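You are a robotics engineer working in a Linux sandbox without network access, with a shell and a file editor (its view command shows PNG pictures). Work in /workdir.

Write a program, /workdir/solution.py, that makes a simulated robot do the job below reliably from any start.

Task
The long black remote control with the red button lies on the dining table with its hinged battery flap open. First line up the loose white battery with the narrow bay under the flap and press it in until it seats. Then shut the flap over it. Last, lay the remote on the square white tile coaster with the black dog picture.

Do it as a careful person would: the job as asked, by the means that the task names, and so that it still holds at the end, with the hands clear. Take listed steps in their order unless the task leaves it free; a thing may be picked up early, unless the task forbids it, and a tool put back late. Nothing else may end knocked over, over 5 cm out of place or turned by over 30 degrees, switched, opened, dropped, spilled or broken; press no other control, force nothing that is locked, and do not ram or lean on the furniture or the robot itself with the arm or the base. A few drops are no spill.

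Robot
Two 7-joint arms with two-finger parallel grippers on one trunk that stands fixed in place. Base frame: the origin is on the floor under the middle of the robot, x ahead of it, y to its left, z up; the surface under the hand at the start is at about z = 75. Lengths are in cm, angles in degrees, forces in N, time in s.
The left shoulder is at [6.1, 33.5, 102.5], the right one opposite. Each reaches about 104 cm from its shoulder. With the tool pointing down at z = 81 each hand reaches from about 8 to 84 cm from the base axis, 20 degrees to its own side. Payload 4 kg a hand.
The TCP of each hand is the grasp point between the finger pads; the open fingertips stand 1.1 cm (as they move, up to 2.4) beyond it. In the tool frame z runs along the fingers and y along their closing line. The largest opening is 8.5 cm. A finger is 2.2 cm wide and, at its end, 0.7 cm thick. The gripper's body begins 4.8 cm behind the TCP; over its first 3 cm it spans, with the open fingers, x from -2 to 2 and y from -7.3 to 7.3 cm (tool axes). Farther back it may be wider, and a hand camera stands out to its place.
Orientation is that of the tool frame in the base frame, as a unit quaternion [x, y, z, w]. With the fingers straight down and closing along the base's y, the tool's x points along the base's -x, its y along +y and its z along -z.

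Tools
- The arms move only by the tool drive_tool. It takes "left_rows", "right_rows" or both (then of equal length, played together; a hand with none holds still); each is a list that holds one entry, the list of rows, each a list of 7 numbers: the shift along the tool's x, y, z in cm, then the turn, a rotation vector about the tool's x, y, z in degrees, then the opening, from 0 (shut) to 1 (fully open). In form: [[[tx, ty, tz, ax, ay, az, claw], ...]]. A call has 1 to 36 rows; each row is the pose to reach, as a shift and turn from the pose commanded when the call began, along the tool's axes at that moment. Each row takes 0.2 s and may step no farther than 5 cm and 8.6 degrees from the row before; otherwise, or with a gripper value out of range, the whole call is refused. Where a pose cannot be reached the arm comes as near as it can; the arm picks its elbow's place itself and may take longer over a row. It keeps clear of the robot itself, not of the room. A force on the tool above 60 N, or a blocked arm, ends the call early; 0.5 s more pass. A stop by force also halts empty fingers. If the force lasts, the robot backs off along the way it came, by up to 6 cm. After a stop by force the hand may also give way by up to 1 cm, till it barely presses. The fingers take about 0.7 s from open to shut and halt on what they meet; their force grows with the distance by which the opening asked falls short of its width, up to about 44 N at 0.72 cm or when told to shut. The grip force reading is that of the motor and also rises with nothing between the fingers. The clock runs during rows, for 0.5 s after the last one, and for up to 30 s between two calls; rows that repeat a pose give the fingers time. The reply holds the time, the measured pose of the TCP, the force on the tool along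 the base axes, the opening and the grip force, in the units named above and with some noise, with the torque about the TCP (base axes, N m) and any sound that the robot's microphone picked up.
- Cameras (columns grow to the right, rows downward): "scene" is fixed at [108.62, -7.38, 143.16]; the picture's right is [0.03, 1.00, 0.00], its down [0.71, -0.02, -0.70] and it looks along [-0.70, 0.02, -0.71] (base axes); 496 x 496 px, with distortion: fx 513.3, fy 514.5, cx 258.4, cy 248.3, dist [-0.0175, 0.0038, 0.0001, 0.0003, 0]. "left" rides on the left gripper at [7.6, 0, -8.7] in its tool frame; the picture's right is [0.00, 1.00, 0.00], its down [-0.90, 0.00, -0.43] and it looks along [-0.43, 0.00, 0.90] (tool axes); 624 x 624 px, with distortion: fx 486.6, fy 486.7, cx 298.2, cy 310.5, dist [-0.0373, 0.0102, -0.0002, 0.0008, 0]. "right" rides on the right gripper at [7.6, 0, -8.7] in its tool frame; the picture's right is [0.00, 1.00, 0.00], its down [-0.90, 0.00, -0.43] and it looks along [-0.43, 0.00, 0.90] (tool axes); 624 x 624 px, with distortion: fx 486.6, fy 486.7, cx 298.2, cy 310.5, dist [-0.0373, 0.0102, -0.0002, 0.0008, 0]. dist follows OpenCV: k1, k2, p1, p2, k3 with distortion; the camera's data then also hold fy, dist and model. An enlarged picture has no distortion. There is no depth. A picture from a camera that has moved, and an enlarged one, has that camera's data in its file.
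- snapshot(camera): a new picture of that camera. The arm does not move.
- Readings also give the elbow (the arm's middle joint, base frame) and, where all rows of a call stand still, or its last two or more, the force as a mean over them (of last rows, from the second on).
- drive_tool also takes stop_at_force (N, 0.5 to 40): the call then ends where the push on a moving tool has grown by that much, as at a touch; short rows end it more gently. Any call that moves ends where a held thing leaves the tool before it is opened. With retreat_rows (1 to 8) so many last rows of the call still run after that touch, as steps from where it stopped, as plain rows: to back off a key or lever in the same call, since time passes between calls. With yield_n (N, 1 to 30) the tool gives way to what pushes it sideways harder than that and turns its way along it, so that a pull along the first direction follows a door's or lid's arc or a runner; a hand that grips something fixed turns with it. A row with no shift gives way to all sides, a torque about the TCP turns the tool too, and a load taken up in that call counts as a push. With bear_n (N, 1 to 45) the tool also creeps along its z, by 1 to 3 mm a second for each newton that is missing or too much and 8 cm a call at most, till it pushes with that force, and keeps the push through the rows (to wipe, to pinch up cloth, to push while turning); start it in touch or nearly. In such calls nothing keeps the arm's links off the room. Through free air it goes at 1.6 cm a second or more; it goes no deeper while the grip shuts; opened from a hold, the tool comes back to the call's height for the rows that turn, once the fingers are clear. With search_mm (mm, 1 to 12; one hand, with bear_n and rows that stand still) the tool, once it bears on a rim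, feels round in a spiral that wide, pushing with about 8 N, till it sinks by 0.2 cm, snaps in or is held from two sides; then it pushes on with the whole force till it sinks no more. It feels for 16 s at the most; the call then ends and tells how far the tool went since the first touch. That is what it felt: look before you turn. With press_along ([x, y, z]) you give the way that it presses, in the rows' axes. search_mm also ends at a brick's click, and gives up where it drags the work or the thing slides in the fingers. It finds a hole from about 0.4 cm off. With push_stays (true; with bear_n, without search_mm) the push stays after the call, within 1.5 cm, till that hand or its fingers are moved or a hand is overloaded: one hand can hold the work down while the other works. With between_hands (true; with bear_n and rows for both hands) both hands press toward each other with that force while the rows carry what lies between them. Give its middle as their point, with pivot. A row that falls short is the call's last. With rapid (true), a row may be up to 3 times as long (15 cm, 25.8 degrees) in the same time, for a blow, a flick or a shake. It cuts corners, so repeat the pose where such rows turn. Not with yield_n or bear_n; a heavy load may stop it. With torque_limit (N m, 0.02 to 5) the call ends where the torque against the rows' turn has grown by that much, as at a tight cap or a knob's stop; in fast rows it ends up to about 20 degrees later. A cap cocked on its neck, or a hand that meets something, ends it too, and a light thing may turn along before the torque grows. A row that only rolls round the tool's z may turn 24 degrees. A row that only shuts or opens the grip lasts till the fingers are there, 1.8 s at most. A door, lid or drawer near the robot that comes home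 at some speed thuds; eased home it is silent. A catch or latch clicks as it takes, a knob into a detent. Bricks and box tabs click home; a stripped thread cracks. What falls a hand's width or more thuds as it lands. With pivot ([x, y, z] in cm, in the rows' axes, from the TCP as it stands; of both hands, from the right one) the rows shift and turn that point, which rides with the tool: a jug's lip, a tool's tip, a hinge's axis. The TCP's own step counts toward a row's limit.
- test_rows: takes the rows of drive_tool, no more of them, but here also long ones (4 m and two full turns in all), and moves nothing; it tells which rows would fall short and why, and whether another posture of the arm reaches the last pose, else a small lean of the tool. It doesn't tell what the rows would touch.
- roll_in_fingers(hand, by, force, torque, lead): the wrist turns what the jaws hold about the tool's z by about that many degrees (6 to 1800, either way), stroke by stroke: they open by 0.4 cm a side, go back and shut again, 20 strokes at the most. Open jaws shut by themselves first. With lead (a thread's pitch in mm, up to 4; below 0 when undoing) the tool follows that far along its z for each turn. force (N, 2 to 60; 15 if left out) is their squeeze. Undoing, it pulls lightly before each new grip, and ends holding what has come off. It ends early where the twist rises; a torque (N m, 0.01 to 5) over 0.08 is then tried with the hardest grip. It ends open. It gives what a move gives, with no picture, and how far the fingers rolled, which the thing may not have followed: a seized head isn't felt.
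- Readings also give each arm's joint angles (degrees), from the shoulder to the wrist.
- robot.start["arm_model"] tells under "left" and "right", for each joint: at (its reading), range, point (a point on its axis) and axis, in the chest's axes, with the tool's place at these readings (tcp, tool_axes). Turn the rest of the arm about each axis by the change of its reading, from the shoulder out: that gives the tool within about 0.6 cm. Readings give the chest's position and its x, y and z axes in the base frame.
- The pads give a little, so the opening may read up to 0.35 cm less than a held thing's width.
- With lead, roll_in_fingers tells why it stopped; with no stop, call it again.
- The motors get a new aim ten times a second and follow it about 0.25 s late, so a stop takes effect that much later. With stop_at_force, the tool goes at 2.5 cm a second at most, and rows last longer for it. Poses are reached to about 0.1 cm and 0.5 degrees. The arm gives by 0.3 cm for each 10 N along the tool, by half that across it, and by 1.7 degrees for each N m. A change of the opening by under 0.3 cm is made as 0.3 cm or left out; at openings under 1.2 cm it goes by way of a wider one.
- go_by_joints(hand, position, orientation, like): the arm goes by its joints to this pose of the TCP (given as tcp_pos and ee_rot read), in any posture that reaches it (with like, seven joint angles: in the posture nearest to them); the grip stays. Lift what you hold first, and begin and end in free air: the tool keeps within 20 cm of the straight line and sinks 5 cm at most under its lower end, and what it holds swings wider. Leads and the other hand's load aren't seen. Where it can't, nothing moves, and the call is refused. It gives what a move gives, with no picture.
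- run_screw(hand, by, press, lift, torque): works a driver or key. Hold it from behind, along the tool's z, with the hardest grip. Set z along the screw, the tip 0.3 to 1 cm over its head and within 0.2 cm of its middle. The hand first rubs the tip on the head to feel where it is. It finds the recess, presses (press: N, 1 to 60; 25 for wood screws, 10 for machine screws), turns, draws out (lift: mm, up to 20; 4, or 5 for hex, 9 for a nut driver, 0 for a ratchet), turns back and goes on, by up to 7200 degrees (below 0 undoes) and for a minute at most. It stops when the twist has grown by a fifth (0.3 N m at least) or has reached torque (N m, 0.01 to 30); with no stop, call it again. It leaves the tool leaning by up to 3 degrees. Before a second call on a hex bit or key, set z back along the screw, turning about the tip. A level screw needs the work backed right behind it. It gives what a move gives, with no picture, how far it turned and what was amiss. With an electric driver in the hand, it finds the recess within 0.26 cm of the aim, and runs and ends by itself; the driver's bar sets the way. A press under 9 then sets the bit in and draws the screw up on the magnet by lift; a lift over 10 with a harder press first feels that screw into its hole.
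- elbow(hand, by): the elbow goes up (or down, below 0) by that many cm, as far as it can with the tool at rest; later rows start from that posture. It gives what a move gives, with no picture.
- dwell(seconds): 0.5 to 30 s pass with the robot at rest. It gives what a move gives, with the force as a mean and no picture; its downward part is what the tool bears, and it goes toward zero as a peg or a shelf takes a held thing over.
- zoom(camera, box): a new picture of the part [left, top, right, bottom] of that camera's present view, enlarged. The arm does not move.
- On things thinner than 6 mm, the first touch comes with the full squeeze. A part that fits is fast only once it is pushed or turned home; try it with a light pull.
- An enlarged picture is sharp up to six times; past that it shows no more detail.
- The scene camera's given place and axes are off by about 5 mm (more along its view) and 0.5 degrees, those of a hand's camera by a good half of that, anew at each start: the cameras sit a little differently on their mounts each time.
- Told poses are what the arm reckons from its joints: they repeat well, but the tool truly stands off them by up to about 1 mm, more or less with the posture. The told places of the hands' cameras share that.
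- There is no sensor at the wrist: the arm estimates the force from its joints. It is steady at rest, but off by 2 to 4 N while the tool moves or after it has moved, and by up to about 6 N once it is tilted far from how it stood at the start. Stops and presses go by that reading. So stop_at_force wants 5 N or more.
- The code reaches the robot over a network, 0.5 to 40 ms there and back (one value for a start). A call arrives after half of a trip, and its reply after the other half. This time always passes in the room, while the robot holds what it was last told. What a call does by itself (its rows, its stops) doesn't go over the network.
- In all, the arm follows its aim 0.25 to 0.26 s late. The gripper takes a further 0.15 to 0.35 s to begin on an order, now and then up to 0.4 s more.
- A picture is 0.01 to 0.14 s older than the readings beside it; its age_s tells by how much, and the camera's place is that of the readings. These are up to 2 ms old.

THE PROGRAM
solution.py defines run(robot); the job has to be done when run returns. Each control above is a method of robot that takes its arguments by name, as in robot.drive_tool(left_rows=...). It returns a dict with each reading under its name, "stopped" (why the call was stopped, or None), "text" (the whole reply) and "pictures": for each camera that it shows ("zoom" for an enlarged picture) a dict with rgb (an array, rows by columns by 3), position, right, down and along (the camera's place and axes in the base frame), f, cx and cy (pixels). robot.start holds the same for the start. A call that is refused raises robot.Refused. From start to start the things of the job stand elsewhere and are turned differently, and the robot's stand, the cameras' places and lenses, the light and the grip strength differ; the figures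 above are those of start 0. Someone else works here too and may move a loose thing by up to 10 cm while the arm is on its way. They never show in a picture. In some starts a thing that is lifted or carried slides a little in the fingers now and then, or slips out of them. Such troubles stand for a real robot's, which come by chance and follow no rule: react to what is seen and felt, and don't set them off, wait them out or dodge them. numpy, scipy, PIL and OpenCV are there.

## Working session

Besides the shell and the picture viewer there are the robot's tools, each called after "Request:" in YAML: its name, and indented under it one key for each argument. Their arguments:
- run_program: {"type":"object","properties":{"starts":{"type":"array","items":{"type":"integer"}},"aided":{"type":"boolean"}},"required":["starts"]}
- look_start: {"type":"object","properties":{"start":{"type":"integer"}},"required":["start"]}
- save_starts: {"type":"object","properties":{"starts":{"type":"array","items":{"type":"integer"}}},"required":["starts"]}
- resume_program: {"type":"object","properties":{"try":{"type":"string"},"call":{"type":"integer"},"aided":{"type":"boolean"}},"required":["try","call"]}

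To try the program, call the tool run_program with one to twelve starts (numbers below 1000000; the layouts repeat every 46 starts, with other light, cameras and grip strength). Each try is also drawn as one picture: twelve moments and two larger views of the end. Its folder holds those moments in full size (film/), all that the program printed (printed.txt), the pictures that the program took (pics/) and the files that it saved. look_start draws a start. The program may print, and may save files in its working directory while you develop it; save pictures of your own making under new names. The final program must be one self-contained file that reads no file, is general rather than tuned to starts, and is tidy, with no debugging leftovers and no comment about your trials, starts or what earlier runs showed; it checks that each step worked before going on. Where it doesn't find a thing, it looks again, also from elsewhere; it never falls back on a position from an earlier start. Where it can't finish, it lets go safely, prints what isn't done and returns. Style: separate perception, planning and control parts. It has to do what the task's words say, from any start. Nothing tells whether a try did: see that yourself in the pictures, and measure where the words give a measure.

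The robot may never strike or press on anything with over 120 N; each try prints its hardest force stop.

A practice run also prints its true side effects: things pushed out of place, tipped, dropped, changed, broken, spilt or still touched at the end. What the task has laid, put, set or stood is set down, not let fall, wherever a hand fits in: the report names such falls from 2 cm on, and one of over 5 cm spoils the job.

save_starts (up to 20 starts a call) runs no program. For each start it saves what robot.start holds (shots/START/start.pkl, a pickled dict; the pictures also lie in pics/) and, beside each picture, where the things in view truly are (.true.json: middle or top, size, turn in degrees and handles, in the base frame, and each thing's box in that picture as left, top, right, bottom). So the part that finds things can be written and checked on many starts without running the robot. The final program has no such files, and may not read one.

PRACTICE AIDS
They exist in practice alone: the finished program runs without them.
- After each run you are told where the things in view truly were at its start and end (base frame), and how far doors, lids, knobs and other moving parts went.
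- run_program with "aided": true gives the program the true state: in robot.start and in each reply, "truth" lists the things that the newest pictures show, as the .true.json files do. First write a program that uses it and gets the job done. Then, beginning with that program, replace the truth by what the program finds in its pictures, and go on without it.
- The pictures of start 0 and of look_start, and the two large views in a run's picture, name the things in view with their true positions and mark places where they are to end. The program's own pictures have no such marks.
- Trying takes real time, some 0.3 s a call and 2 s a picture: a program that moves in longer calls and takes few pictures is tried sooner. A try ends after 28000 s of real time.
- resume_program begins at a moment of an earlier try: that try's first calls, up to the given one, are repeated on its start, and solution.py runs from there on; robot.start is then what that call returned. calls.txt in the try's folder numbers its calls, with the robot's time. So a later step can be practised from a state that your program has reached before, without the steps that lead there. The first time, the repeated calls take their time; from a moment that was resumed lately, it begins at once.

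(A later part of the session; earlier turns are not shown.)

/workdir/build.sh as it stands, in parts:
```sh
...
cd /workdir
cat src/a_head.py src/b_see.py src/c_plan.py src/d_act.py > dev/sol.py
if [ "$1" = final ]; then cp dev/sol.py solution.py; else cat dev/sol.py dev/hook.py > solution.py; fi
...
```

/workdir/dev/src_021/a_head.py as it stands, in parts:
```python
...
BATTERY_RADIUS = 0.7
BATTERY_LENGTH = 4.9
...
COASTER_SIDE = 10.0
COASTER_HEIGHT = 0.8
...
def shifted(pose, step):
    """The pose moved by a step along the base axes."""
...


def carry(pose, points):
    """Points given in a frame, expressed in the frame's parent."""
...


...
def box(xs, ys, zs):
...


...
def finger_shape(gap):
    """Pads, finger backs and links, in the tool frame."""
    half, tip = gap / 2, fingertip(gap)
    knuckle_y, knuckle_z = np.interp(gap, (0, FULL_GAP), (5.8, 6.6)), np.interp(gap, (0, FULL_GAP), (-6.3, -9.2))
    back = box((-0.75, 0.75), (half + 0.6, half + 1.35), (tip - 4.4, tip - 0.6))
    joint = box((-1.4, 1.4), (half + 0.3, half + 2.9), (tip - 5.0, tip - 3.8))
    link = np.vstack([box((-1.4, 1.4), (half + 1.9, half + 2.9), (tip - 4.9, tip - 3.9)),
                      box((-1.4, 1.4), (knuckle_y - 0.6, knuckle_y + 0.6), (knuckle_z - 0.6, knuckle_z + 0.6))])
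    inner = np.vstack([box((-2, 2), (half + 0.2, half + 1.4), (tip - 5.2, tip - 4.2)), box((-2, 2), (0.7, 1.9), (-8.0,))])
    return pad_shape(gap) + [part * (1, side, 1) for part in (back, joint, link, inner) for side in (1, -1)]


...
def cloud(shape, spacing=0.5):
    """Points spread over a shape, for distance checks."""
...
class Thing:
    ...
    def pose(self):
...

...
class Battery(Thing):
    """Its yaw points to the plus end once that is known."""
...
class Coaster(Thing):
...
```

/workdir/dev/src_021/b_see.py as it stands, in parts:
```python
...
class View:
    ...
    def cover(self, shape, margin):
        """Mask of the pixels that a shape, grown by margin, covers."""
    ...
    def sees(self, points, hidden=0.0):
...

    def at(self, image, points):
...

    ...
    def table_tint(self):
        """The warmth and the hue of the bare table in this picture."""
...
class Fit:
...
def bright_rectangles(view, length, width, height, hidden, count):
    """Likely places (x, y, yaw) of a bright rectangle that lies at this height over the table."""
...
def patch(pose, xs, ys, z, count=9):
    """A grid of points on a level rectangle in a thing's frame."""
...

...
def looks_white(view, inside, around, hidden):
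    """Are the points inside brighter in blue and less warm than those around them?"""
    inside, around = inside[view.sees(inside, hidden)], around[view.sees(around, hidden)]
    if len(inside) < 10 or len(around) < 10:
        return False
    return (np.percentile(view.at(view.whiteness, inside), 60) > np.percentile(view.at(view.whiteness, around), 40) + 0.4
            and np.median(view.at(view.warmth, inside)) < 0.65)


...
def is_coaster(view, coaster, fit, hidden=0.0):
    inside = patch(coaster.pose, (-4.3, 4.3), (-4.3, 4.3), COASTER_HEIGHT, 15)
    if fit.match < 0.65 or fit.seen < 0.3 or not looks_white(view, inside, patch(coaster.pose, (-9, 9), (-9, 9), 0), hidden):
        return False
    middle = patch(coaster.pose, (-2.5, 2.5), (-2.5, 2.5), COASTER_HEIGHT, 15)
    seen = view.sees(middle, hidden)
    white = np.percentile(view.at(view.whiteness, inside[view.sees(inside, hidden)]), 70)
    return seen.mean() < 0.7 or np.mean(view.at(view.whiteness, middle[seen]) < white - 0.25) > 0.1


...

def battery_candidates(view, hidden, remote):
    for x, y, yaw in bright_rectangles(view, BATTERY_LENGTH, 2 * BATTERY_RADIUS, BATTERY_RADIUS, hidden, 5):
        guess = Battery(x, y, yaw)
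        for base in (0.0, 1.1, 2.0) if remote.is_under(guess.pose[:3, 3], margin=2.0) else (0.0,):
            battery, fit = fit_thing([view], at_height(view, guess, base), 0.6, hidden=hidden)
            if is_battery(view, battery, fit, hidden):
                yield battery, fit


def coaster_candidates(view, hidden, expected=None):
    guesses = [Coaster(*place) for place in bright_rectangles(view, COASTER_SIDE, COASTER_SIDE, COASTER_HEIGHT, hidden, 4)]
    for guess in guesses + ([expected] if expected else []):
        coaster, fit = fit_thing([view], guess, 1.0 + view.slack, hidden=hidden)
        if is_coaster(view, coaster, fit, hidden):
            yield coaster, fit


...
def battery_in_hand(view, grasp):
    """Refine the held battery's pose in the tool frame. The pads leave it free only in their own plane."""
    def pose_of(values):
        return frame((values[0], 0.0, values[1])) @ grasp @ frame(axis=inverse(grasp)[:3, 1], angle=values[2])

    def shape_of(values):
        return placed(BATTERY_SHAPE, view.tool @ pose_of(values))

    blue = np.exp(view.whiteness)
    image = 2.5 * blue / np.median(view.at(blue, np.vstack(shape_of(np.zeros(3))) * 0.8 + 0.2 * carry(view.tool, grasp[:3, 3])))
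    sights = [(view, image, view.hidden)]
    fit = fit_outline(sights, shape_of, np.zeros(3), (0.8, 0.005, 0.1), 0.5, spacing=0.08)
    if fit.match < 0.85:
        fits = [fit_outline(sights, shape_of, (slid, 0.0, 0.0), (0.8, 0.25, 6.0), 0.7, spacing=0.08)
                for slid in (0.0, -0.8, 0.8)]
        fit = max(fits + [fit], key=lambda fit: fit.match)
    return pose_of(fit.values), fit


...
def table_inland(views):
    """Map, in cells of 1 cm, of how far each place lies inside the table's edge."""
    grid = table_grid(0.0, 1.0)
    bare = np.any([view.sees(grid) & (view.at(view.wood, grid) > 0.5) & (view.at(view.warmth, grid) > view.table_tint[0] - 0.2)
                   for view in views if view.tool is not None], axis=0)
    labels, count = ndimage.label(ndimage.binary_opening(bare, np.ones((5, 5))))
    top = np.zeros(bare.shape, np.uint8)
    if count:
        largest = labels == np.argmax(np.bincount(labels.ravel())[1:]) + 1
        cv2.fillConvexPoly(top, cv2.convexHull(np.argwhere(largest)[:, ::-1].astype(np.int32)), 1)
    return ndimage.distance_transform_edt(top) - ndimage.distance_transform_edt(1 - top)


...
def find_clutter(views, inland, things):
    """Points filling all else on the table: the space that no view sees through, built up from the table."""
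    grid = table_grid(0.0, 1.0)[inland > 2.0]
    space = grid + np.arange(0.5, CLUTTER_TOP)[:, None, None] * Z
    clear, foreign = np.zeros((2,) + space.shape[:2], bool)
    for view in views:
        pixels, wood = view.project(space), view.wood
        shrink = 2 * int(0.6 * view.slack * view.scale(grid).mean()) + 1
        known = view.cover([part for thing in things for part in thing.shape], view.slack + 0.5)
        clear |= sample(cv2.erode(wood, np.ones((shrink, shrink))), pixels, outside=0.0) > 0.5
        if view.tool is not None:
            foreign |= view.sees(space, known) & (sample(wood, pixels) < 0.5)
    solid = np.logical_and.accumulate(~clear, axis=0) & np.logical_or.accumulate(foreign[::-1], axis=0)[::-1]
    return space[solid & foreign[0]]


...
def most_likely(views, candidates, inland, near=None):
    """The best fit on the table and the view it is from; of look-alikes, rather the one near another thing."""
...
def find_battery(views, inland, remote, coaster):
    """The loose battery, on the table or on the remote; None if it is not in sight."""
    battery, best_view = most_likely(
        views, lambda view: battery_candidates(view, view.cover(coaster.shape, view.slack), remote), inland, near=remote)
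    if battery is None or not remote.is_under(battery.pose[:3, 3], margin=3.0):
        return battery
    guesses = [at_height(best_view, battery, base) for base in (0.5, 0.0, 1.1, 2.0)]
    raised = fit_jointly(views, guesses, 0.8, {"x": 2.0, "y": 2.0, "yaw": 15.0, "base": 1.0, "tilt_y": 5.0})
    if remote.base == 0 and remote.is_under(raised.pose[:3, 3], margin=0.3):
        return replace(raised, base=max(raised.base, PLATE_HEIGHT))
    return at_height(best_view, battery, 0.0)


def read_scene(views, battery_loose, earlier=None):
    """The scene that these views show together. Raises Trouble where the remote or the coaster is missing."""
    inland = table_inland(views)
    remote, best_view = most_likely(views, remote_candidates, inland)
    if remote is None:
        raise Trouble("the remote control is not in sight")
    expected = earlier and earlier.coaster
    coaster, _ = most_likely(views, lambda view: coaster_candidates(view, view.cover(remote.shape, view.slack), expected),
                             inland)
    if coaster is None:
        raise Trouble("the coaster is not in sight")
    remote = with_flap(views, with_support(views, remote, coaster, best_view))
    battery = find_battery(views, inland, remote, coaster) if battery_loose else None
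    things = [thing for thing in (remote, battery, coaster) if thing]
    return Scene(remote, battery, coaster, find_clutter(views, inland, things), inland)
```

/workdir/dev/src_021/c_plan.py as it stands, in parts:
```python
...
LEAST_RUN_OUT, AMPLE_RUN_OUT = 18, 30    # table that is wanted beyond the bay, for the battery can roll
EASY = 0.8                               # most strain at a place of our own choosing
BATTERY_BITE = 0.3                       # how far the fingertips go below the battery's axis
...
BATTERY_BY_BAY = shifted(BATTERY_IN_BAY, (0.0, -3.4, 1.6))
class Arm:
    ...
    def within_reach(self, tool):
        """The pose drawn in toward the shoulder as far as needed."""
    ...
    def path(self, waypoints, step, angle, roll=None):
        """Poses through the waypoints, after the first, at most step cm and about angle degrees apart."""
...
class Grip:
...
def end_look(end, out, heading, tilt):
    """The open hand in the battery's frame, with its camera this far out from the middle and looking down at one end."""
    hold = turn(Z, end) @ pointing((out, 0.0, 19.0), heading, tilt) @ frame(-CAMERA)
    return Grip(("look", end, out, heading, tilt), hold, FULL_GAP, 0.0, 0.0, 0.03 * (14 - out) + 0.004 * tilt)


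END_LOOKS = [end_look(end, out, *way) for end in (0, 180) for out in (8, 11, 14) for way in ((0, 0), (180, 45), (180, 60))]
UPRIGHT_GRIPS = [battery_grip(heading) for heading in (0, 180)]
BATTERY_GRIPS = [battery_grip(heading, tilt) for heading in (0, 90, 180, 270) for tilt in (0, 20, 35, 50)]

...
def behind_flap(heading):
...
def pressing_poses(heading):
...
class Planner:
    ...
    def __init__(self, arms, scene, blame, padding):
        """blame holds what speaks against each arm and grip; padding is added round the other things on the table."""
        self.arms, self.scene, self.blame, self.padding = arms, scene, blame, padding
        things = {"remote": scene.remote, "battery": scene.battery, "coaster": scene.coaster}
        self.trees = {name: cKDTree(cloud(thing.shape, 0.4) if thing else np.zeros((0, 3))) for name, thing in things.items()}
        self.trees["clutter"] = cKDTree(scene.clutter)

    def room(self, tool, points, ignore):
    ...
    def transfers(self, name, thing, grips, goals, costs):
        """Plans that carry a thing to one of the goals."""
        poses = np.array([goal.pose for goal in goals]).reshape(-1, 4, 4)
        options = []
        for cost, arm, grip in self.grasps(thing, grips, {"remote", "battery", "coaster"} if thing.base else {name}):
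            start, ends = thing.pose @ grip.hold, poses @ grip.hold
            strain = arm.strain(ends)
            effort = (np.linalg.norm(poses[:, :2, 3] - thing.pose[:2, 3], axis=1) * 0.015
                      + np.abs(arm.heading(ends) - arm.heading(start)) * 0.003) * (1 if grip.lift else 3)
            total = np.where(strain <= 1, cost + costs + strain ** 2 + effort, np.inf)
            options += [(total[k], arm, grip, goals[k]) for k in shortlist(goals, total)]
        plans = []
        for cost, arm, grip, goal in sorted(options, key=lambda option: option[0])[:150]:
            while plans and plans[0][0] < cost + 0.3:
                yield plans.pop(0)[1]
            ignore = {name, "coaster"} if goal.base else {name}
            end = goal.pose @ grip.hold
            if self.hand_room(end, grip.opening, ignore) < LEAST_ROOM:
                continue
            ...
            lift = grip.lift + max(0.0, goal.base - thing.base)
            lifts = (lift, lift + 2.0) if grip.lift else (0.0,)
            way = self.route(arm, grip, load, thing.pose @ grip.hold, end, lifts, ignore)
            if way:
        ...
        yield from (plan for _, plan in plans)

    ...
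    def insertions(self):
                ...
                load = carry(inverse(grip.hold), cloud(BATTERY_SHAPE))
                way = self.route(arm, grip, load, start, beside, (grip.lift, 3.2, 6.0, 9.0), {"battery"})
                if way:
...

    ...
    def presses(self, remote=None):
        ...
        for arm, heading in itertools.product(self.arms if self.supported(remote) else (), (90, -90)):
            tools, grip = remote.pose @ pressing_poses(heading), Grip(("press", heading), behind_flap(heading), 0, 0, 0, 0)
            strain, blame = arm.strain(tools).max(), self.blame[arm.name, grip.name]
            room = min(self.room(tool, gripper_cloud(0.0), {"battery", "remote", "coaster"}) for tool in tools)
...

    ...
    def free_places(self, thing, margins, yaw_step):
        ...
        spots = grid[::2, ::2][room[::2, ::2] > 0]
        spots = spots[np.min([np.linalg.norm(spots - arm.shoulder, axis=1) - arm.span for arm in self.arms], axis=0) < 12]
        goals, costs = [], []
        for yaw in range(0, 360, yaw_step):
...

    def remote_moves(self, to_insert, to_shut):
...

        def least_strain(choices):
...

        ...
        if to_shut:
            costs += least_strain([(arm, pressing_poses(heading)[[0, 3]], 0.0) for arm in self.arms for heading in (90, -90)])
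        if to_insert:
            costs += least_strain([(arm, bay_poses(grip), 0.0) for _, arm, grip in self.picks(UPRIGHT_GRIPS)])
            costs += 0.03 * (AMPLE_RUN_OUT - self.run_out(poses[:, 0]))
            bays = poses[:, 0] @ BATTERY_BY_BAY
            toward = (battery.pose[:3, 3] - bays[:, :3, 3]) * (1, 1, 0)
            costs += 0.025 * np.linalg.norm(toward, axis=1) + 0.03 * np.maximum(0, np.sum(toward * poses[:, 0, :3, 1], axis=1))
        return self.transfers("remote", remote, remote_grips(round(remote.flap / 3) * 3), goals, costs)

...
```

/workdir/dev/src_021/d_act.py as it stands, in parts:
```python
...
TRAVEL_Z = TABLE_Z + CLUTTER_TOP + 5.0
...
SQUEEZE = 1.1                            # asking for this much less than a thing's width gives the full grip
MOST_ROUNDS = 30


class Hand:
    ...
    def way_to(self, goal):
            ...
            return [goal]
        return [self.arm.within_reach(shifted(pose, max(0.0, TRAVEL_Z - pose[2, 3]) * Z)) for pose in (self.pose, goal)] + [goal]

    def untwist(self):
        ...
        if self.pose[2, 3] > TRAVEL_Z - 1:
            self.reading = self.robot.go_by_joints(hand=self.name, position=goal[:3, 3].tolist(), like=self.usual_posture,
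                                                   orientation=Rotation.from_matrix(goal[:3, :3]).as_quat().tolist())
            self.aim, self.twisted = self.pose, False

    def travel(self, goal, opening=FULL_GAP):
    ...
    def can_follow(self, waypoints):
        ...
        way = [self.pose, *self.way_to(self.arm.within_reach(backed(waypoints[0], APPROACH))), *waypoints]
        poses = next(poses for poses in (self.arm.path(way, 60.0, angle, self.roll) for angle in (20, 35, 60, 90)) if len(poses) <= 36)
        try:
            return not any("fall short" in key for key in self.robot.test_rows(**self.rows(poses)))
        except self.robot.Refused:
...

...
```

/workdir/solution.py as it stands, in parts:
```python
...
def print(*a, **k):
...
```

```bash
cd /workdir && python3 - <<'E'
import sys; sys.path.insert(0,'/workdir/dev'); from sub import sub
sub('a_head.py',
('''    inner = np.vstack([box((-2, 2), (half + 0.2, half + 1.4), (tip - 5.2, tip - 4.2)), box((-2, 2), (0.7, 1.9), (-8.0,))])
''','''    inner = np.vstack([box((-2, 2), (half + 0.2, half + 1.4), (tip - 5.2, tip - 4.2)),
                       box((-2, 2), (0.7, 1.9), (-8.0,))])
'''))
sub('b_see.py',
('''    return (np.percentile(view.at(view.whiteness, inside), 60) > np.percentile(view.at(view.whiteness, around), 40) + 0.4
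            and np.median(view.at(view.warmth, inside)) < 0.65)
''','''    contrast = np.percentile(view.at(view.whiteness, inside), 60) - np.percentile(view.at(view.whiteness, around), 40)
    return contrast > 0.4 and np.median(view.at(view.warmth, inside)) < 0.65
'''),
('''    inside = patch(coaster.pose, (-4.3, 4.3), (-4.3, 4.3), COASTER_HEIGHT, 15)
    if fit.match < 0.65 or fit.seen < 0.3 or not looks_white(view, inside, patch(coaster.pose, (-9, 9), (-9, 9), 0), hidden):
''','''    """A white square, with a dark picture in its middle wherever that is in sight."""
    inside = patch(coaster.pose, (-4.3, 4.3), (-4.3, 4.3), COASTER_HEIGHT, 15)
    around = patch(coaster.pose, (-9, 9), (-9, 9), 0)
    if fit.match < 0.65 or fit.seen < 0.3 or not looks_white(view, inside, around, hidden):
'''),
('''    guesses = [Coaster(*place) for place in bright_rectangles(view, COASTER_SIDE, COASTER_SIDE, COASTER_HEIGHT, hidden, 4)]
''','''    guesses = [Coaster(*place) for place in bright_rectangles(view, *Coaster.size, COASTER_HEIGHT, hidden, 4)]
'''),
('''bright_rectangles(view, BATTERY_LENGTH, 2 * BATTERY_RADIUS, BATTERY_RADIUS, hidden, 5)''','''bright_rectangles(view, *Battery.size, BATTERY_RADIUS, hidden, 5)'''),
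('''    image = 2.5 * blue / np.median(view.at(blue, np.vstack(shape_of(np.zeros(3))) * 0.8 + 0.2 * carry(view.tool, grasp[:3, 3])))
    sights = [(view, image, view.hidden)]
''','''    inside = 0.8 * np.vstack(shape_of(np.zeros(3))) + 0.2 * carry(view.tool, grasp[:3, 3])
    sights = [(view, 2.5 * blue / np.median(view.at(blue, inside)), view.hidden)]
'''),
('''    bare = np.any([view.sees(grid) & (view.at(view.wood, grid) > 0.5) & (view.at(view.warmth, grid) > view.table_tint[0] - 0.2)
''','''    bare = np.any([view.sees(grid) & (view.at(view.wood, grid) > 0.5)
                   & (view.at(view.warmth, grid) > view.table_tint[0] - 0.2)
'''),
('''    return space[solid & foreign[0]]
''','''    points = space[solid & foreign[0]]
    return points[cKDTree(points).query_ball_point(points, 2.0, return_length=True) > 2]     # without stray specks
'''),
('''    battery, best_view = most_likely(
        views, lambda view: battery_candidates(view, view.cover(coaster.shape, view.slack), remote), inland, near=remote)
''','''    battery, best_view = most_likely(views, lambda view: battery_candidates(view, remote, coaster), inland, near=remote)
'''),
('''def battery_candidates(view, hidden, remote):
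''','''def battery_candidates(view, remote, coaster):
    hidden = view.cover(coaster.shape, view.slack)
'''),
('''def coaster_candidates(view, hidden, expected=None):
''','''def coaster_candidates(view, remote, expected):
    hidden = view.cover(remote.shape, view.slack)
'''),
('''    expected = earlier and earlier.coaster
    coaster, _ = most_likely(views, lambda view: coaster_candidates(view, view.cover(remote.shape, view.slack), expected),
                             inland)
''','''    coaster, _ = most_likely(views, lambda view: coaster_candidates(view, remote, earlier and earlier.coaster), inland)
'''))
sub('c_plan.py',
('''EASY = 0.8 ''','''HIGHEST_LIFT = 4.5                       # things are carried low over the table
EASY = 0.8 '''),
('''    """The open hand in the battery's frame, with its camera this far out from the middle and looking down at one end."""
''','''    """The open hand in the battery's frame, with its camera this far out from the middle, looking at one end."""
'''),
('''END_LOOKS = [end_look(end, out, *way) for end in (0, 180) for out in (8, 11, 14) for way in ((0, 0), (180, 45), (180, 60))]
''','''END_LOOKS = [end_look(end, out, *way)
             for end in (0, 180) for out in (8, 11, 14) for way in ((0, 0), (180, 45), (180, 60))]
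'''),
('''        self.trees = {name: cKDTree(cloud(thing.shape, 0.4) if thing else np.zeros((0, 3))) for name, thing in things.items()}
''','''        self.trees = {name: cKDTree(cloud(thing.shape, 0.4) if thing else np.zeros((0, 3)))
                      for name, thing in things.items()}
'''),
('''            lifts = (lift, lift + 2.0) if grip.lift else (0.0,)
''','''            lifts = (lift, min(lift + 2.0, HIGHEST_LIFT)) if grip.lift else (0.0,)
'''),
('''(grip.lift, 3.2, 6.0, 9.0)''','''(grip.lift, 3.2, HIGHEST_LIFT)'''),
('''            tools, grip = remote.pose @ pressing_poses(heading), Grip(("press", heading), behind_flap(heading), 0, 0, 0, 0)
''','''            tools = remote.pose @ pressing_poses(heading)
            grip = Grip(("press", heading), behind_flap(heading), opening=0.0, width=0.0, lift=0.0, cost=0.0)
'''),
('''        spots = spots[np.min([np.linalg.norm(spots - arm.shoulder, axis=1) - arm.span for arm in self.arms], axis=0) < 12]
''','''        spots = spots[np.any([np.linalg.norm(spots - arm.shoulder, axis=1) < arm.span + 12 for arm in self.arms], 0)]
'''),
('''            costs += least_strain([(arm, pressing_poses(heading)[[0, 3]], 0.0) for arm in self.arms for heading in (90, -90)])
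''','''            costs += least_strain([(arm, pressing_poses(heading)[[0, 3]], 0.0)
                                   for arm in self.arms for heading in (90, -90)])
'''),
('''            bays = poses[:, 0] @ BATTERY_BY_BAY
            toward = (battery.pose[:3, 3] - bays[:, :3, 3]) * (1, 1, 0)
            costs += 0.025 * np.linalg.norm(toward, axis=1) + 0.03 * np.maximum(0, np.sum(toward * poses[:, 0, :3, 1], axis=1))
''','''            toward = (battery.pose[:3, 3] - (poses[:, 0] @ BATTERY_BY_BAY)[:, :3, 3]) * (1, 1, 0)
            behind_bay = np.maximum(0, np.sum(toward * poses[:, 0, :3, 1], axis=1))
            costs += 0.025 * np.linalg.norm(toward, axis=1) + 0.03 * behind_bay
'''))
sub('d_act.py',
('''        return [self.arm.within_reach(shifted(pose, max(0.0, TRAVEL_Z - pose[2, 3]) * Z)) for pose in (self.pose, goal)] + [goal]
''','''        above = [shifted(pose, max(0.0, TRAVEL_Z - pose[2, 3]) * Z) for pose in (self.pose, goal)]
        return [*map(self.arm.within_reach, above), goal]
'''),
('''            self.reading = self.robot.go_by_joints(hand=self.name, position=goal[:3, 3].tolist(), like=self.usual_posture,
                                                   orientation=Rotation.from_matrix(goal[:3, :3]).as_quat().tolist())
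''','''            self.reading = self.robot.go_by_joints(
                hand=self.name, position=goal[:3, 3].tolist(), like=self.usual_posture,
                orientation=Rotation.from_matrix(goal[:3, :3]).as_quat().tolist())
'''),
('''        poses = next(poses for poses in (self.arm.path(way, 60.0, angle, self.roll) for angle in (20, 35, 60, 90)) if len(poses) <= 36)
        try:
''','''        for angle in (20, 35, 60, 90):
            poses = self.arm.path(way, 60.0, angle, self.roll)
            if len(poses) <= MOST_ROWS:
                break
        try:
'''),
('''MOST_ROUNDS = 30
''','''MOST_ROWS = 36                           # in one call
MOST_ROUNDS = 30                         # of looking and taking a step
'''))
E
./build.sh final && awk 'length>120{print FNR": "length": "$0}' solution.py; python3 -c "
import numpy as np; from scipy.spatial import cKDTree
p=np.zeros((0,3)); print(p[cKDTree(p).query_ball_point(p,2.0,return_length=True)>2].shape)"; python3 dev/t_lay9.py | head -4
(python3 dev/t_plan.py $(seq 0 22) > dev/plansA.txt 2>&1 &) ; timeout 550 python3 dev/t_plan.py $(seq 23 45) > dev/plansB.txt 2>&1; cat dev/plansA.txt dev/plansB.txt | cut -c1-220
```

```text
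(0, 3)
0.01 right ('body', 1.0, -90, 0) room 2.5 endstrain 0.0
0.07 left ('body', 1.0, 90, 0) room 2.5 endstrain 2.77
0.09 left ('body', 1.0, -90, 0) room 2.5 endstrain 2.77
0.12 right ('body', 3.0, -90, 0) room 2.5 endstrain 0.0
 0 R(64,-4,32)  | MOVE r (body, 3.0, -90, 0) -> (61,-5,180) s0.3 l 2.5 | INS ro30 l (battery, 180, 0, 0) ->  s0.1 l 1.5 | LAY r (body, 1.0, -90, 0) -> (58,-30,170) s0.1 l 3.3 1s
 1 R(83,6,62)  | MOVE l (body, 1.0, -90, 30) -> (57,17,180) s0.8 l 2.5 | INS ro30 l (battery, 180, 0, 0) ->  s0.0 l 1.5 | LAY l (body, 1.0, 90, 0) -> (59,0,180) s0.2 l 3.3 1s
 2 R(86,8,-72)  | MOVE l (body, -2.3, 90, 42) -> (67,-15,195) s0.2 l 2.5 | INS ro30 l (battery, 180, 0, 0) ->  s0.6 l 1.5 | LAY r (body, 1.0, -90, 0) -> (58,3,200) s0.3 l 3.3 1s
 3 R(92,-2,-150)  | MOVE r (flap, -1, 45) -> (67,-9,195) s0.6 l 0.0 | INS ro30 l (battery, 180, 0, 0) ->  s0.6 l 1.5 | LAY r (body, 1.0, 90, 0) -> (60,-34,200) s0.4 l 3.3 1s
 4 R(77,-9,-35)  | MOVE r (body, -2.3, 90, 42) -> (69,-11,210) s0.4 l 2.5 | INS ro28 l (battery, 180, 0, 0) ->  s0.2 l 1.5 | LAY r (body, 3.0, 90, 0) -> (60,-18,210) s0.5 l 3.3 1s
 5 R(86,-4,141)  | MOVE r (flap, -1, 35) -> (67,-19,210) s0.5 l 0.0 | INS ro24 l (battery, 180, 0, 0) ->  s0.4 l 3.2 | LAY r (body, 1.0, 90, 0) -> (59,-4,220) s0.1 l 3.3 2s
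 6 R(66,8,-91)  | MOVE l (body, 6.5, 90, 15) -> (57,9,180) s0.0 l 2.5 | INS ro30 l (battery, 180, 0, 0) ->  s0.0 l 1.5 | LAY r (body, 1.0, -90, 0) -> (67,-9,180) s0.3 l 3.3 1s
 7 R(72,-1,27)  | MOVE l (body, 1.0, -90, 15) -> (61,1,150) s0.4 l 2.5 | INS ro30 l (battery, 180, 0, 0) ->  s0.3 l 1.5 | LAY r (body, 1.0, -90, 0) -> (57,-29,150) s0.2 l 3.3 1s
 8 R(94,-8,-103)  | MOVE l (body, -2.3, 90, 54) -> (59,1,180) s0.7 l 2.5 | INS ro30 l (battery, 180, 0, 0) ->  s0.2 l 1.5 | LAY r (body, 1.0, -90, 0) -> (64,-18,180) s0.2 l 3.3 1s
 9 R(59,-4,146)  | INS ro30 l (battery, 180, 0, 0) ->  s0.4 l 1.5 | LAY r (body, 1.0, -90, 0) -> (56,-37,150) s0.1 l 3.3 0s
10 R(83,5,-92)  | MOVE l (body, -2.3, 90, 42) -> (63,-5,195) s0.1 l 2.5 | INS ro30 l (battery, 180, 0, 0) ->  s0.0 l 1.5 | LAY r (body, 1.0, -90, 0) -> (56,-39,160) s0.1 l 3.3 1s
11 R(82,1,-84)  | MOVE l (body, -2.3, 90, 42) -> (63,-5,195) s0.2 l 2.5 | INS ro30 l (battery, 180, 0, 0) ->  s0.0 l 1.5 | LAY r (body, 1.0, -90, 0) -> (60,-30,170) s0.1 l 3.3 1s
12 R(57,14,40)  | INS ro30 l (battery, 180, 0, 0) ->  s1.0 l 1.5 | LAY l (body, 1.0, -90, 0) -> (57,-5,40) s0.3 l 3.3 0s
13 R(92,-1,43)  | MOVE r (flap, 1, 45) -> (63,11,75) s0.2 l 0.0 | MOVE l (body, 3.0, -90, 0) -> (61,5,150) s0.3 l 2.5 | INS ro30 l (battery, 180, 0, 0) ->  s0.2 l 1.5 | LAY r (body, 1.0, -90, 0) -> (60,-28,150) s0.4 l 3.
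14 R(88,0,-84)  | MOVE l (body, -2.3, 90, 54) -> (59,-21,180) s0.2 l 2.5 | INS ro30 l (battery, 180, 0, 0) ->  s0.6 l 1.5 | LAY r (body, 1.0, -90, 0) -> (57,-1,180) s0.1 l 3.3 1s
15 R(63,-3,-128)  | MOVE r (body, 3.0, 90, 0) -> (61,-3,195) s0.4 l 2.5 | INS ro30 l (battery, 180, 0, 0) ->  s0.2 l 1.5 | LAY r (body, 1.0, -90, 0) -> (60,-23,180) s0.1 l 3.3 1s
16 R(71,-2,167)  | MOVE r (body, 1.0, -90, 15) -> (61,3,165) s0.3 l 2.5 | INS ro30 l (battery, 180, 0, 0) ->  s0.0 l 1.5 | LAY r (body, 1.0, -90, 0) -> (57,-35,160) s0.2 l 3.3 1s
17 R(88,-5,-39)  | MOVE r (body, -2.3, 90, 42) -> (65,-23,210) s0.5 l 2.5 | INS ro20 l (battery, 180, 0, 0) ->  s0.5 l 3.2 | LAY r (body, 1.0, 90, 0) -> (60,-3,220) s0.1 l 3.3 1s
18 R(79,1,100)  | MOVE r (body, 1.0, -90, 30) -> (57,9,180) s0.1 l 2.5 | INS ro30 l (battery, 180, 0, 0) ->  s0.0 l 1.5 | LAY r (body, 1.0, -90, 0) -> (59,-11,180) s0.3 l 3.3 1s
19 R(70,6,-77)  | MOVE l (body, 6.5, 90, 15) -> (69,27,270) s0.7 l 2.5 | MOVE l (body, 3.0, 90, 0) -> (69,31,270) s0.4 l 2.5 | INS ro5 l (battery, 180, 0, 0) ->  s0.8 l 1.5 | LAY l (body, 1.0, 90, 30) -> (70,-12,250) s0.
20 R(82,6,-108)  | MOVE l (body, -2.3, 90, 42) -> (63,5,180) s0.2 l 2.5 | INS ro30 l (battery, 180, 0, 0) ->  s0.6 l 1.5 | LAY r (body, 1.0, -90, 15) -> (62,-23,170) s0.1 l 3.3 1s
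21 R(63,6,-2)  | MOVE l (body, 3.0, -90, 0) -> (65,9,165) s0.4 l 2.5 | INS ro30 l (battery, 180, 0, 0) ->  s0.5 l 1.5 | LAY r (body, 1.0, -90, 15) -> (61,-12,160) s0.3 l 3.3 1s
22 R(67,8,-95)  | MOVE l (body, 6.5, 90, 15) -> (61,-5,180) s0.3 l 2.5 | INS ro30 l (battery, 180, 0, 0) ->  s0.2 l 1.5 | LAY r (body, 1.0, -90, 0) -> (56,-43,160) s0.2 l 3.3 1s
23 R(70,9,-70)  | MOVE l (body, 6.5, 90, 15) -> (63,7,180) s0.5 l 2.5 | INS ro30 l (battery, 180, 0, 0) ->  s0.6 l 1.5 | LAY r (body, 1.0, -90, 15) -> (60,-15,180) s0.2 l 3.3 1s
24 R(81,-4,-107)  | MOVE l (body, -2.3, 90, 42) -> (67,-11,195) s0.1 l 2.5 | INS ro30 l (battery, 180, 0, 0) ->  s0.6 l 1.5 | LAY r (body, 1.0, 90, 0) -> (61,-34,200) s0.3 l 3.3 1s
25 R(70,-1,-125)  | MOVE l (body, -2.3, 90, 42) -> (67,-9,195) s0.0 l 2.5 | INS ro30 l (battery, 180, 0, 0) ->  s0.8 l 1.5 | LAY r (body, 1.0, 90, 0) -> (60,-43,200) s0.4 l 3.3 1s
26 R(90,-2,-8)  | MOVE l (flap, 1, 45) -> (65,7,270) s0.3 l 0.0 | MOVE l (body, 3.0, 90, 0) -> (61,3,180) s0.5 l 2.5 | INS ro30 l (battery, 180, 0, 0) ->  s0.0 l 1.5 | LAY r (body, 1.0, -90, 0) -> (59,-32,170) s0.3 l 3.3
27 R(77,1,7)  | MOVE l (body, 1.0, -90, 42) -> (65,29,165) s0.6 l 2.5 | INS ro19 l (battery, 180, 0, 0) ->  s1.0 l 1.5 | LAY l (body, 1.0, -90, 0) -> (65,-2,160) s0.7 l 3.3 45s
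28 R(84,3,-25)  | MOVE r (body, -2.3, 90, 42) -> (67,-17,195) s0.6 l 2.5 | INS ro30 l (battery, 180, 0, 0) ->  s0.8 l 1.5 | LAY r (body, 1.0, -90, 0) -> (62,2,190) s0.4 l 3.3 1s
29 R(69,-10,55)  | MOVE r (body, 3.0, -90, 0) -> (65,-9,180) s0.2 l 2.5 | INS ro30 l (battery, 180, 0, 0) ->  s0.8 l 1.5 | LAY r (body, 1.0, -90, 0) -> (64,-34,170) s0.2 l 3.3 1s
30 R(71,2,93)  | MOVE r (body, 1.0, -90, 15) -> (63,5,180) s0.3 l 2.5 | INS ro30 l (battery, 180, 0, 0) ->  s0.6 l 1.5 | LAY r (body, 1.0, -90, 15) -> (60,-16,180) s0.2 l 3.3 1s
31 R(76,2,39)  | MOVE l (body, 1.0, -90, 15) -> (63,1,180) s0.9 l 2.5 | INS ro30 l (battery, 180, 0, 0) ->  s0.8 l 1.5 | LAY r (body, 1.0, -90, 15) -> (74,-18,160) s0.2 l 3.3 0s
32 R(79,-5,29)  | MOVE l (body, 1.0, -90, 42) -> (65,11,165) s0.7 l 2.5 | INS ro30 l (battery, 180, 0, 0) ->  s0.5 l 1.5 | LAY r (body, 1.0, -90, 15) -> (62,-25,160) s0.4 l 3.3 0s
33 R(84,0,-95)  | MOVE l (body, -2.3, 90, 42) -> (61,5,180) s0.2 l 2.5 | INS ro30 l (battery, 180, 0, 0) ->  s0.0 l 1.5 | LAY r (body, 1.0, -90, 0) -> (61,-12,180) s0.4 l 3.3 1s
34 R(90,-7,70)  | MOVE r (body, 3.0, -90, 54) -> (61,3,165) s0.5 l 2.5 | INS ro30 l (battery, 180, 0, 0) ->  s0.0 l 1.5 | LAY r (body, 1.0, -90, 0) -> (57,-22,170) s0.3 l 3.3 1s
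35 R(70,-11,-175)  | MOVE r (body, 1.0, -90, 15) -> (61,-7,180) s0.4 l 2.5 | INS ro30 l (battery, 180, 0, 0) ->  s0.0 l 1.5 | LAY r (body, 1.0, -90, 0) -> (56,-31,170) s0.1 l 3.3 1s
36 R(81,-3,-36)  | MOVE r (body, -2.3, 90, 42) -> (65,-5,210) s0.5 l 2.5 | INS ro20 l (battery, 180, 0, 0) ->  s0.0 l 1.5 | LAY r (body, 1.0, 90, 0) -> (58,-22,210) s0.3 l 3.3 0s
37 R(92,-10,52)  | MOVE l (body, 6.5, -90, 42) -> (57,13,180) s0.9 l 2.5 | INS ro30 l (battery, 180, 0, 0) ->  s0.1 l 1.5 | LAY r (body, 1.0, -90, 15) -> (63,-12,180) s0.2 l 3.3 26s
38 R(63,13,-65)  | MOVE l (body, 3.0, 90, 0) -> (61,7,180) s0.1 l 2.5 | INS ro30 l (battery, 180, 0, 0) ->  s0.0 l 1.5 | LAY r (body, 1.0, -90, 15) -> (59,-17,170) s0.1 l 3.3 1s
39 R(56,2,-154)  | MOVE r (body, 3.0, -90, 0) -> (61,-5,180) s0.2 l 2.5 | INS ro30 l (battery, 180, 0, 0) ->  s0.2 l 1.5 | LAY r (body, 1.0, -90, 0) -> (57,-30,170) s0.1 l 3.3 1s
40 R(86,-7,99)  | MOVE r (body, 1.0, -90, 42) -> (63,5,165) s0.0 l 2.5 | INS ro30 l (battery, 180, 0, 0) ->  s0.0 l 1.5 | LAY r (body, 1.0, -90, 15) -> (62,-14,160) s0.1 l 3.3 1s
41 R(87,-0,0)  | MOVE l (flap, 1, 45) -> (67,-17,285) s0.3 l 0.0 | MOVE r (body, 3.0, 90, 0) -> (61,-23,195) s0.4 l 2.5 | INS ro30 l (battery, 180, 0, 0) ->  s0.5 l 1.5 | LAY r (body, 1.0, 90, 0) -> (57,-3,220) s0.2 l 3.
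42 R(80,1,133)  | MOVE r (body, 1.0, -90, 30) -> (63,7,180) s0.2 l 2.5 | INS ro30 l (battery, 180, 0, 0) ->  s0.6 l 1.5 | LAY r (body, 1.0, -90, 15) -> (62,-11,180) s0.2 l 3.3 1s
43 R(82,1,-47)  | MOVE r (body, -2.3, 90, 42) -> (65,-7,210) s0.5 l 2.5 | INS ro20 l (battery, 180, 0, 0) ->  s0.1 l 1.5 | LAY r (body, 1.0, 90, 0) -> (56,-23,210) s0.2 l 3.3 0s
44 R(76,5,117)  | MOVE r (body, 1.0, -90, 30) -> (61,3,165) s0.1 l 2.5 | INS ro30 l (battery, 180, 0, 0) ->  s0.0 l 1.5 | LAY r (body, 1.0, -90, 0) -> (59,-22,160) s0.2 l 3.3 1s
45 R(62,-9,116)  | MOVE r (body, 3.0, -90, 0) -> (61,-7,180) s0.0 l 2.5 | INS ro30 l (battery, 180, 0, 0) ->  s0.0 l 1.5 | LAY r (body, 1.0, -90, 0) -> (58,-33,170) s0.2 l 3.3 1s
```

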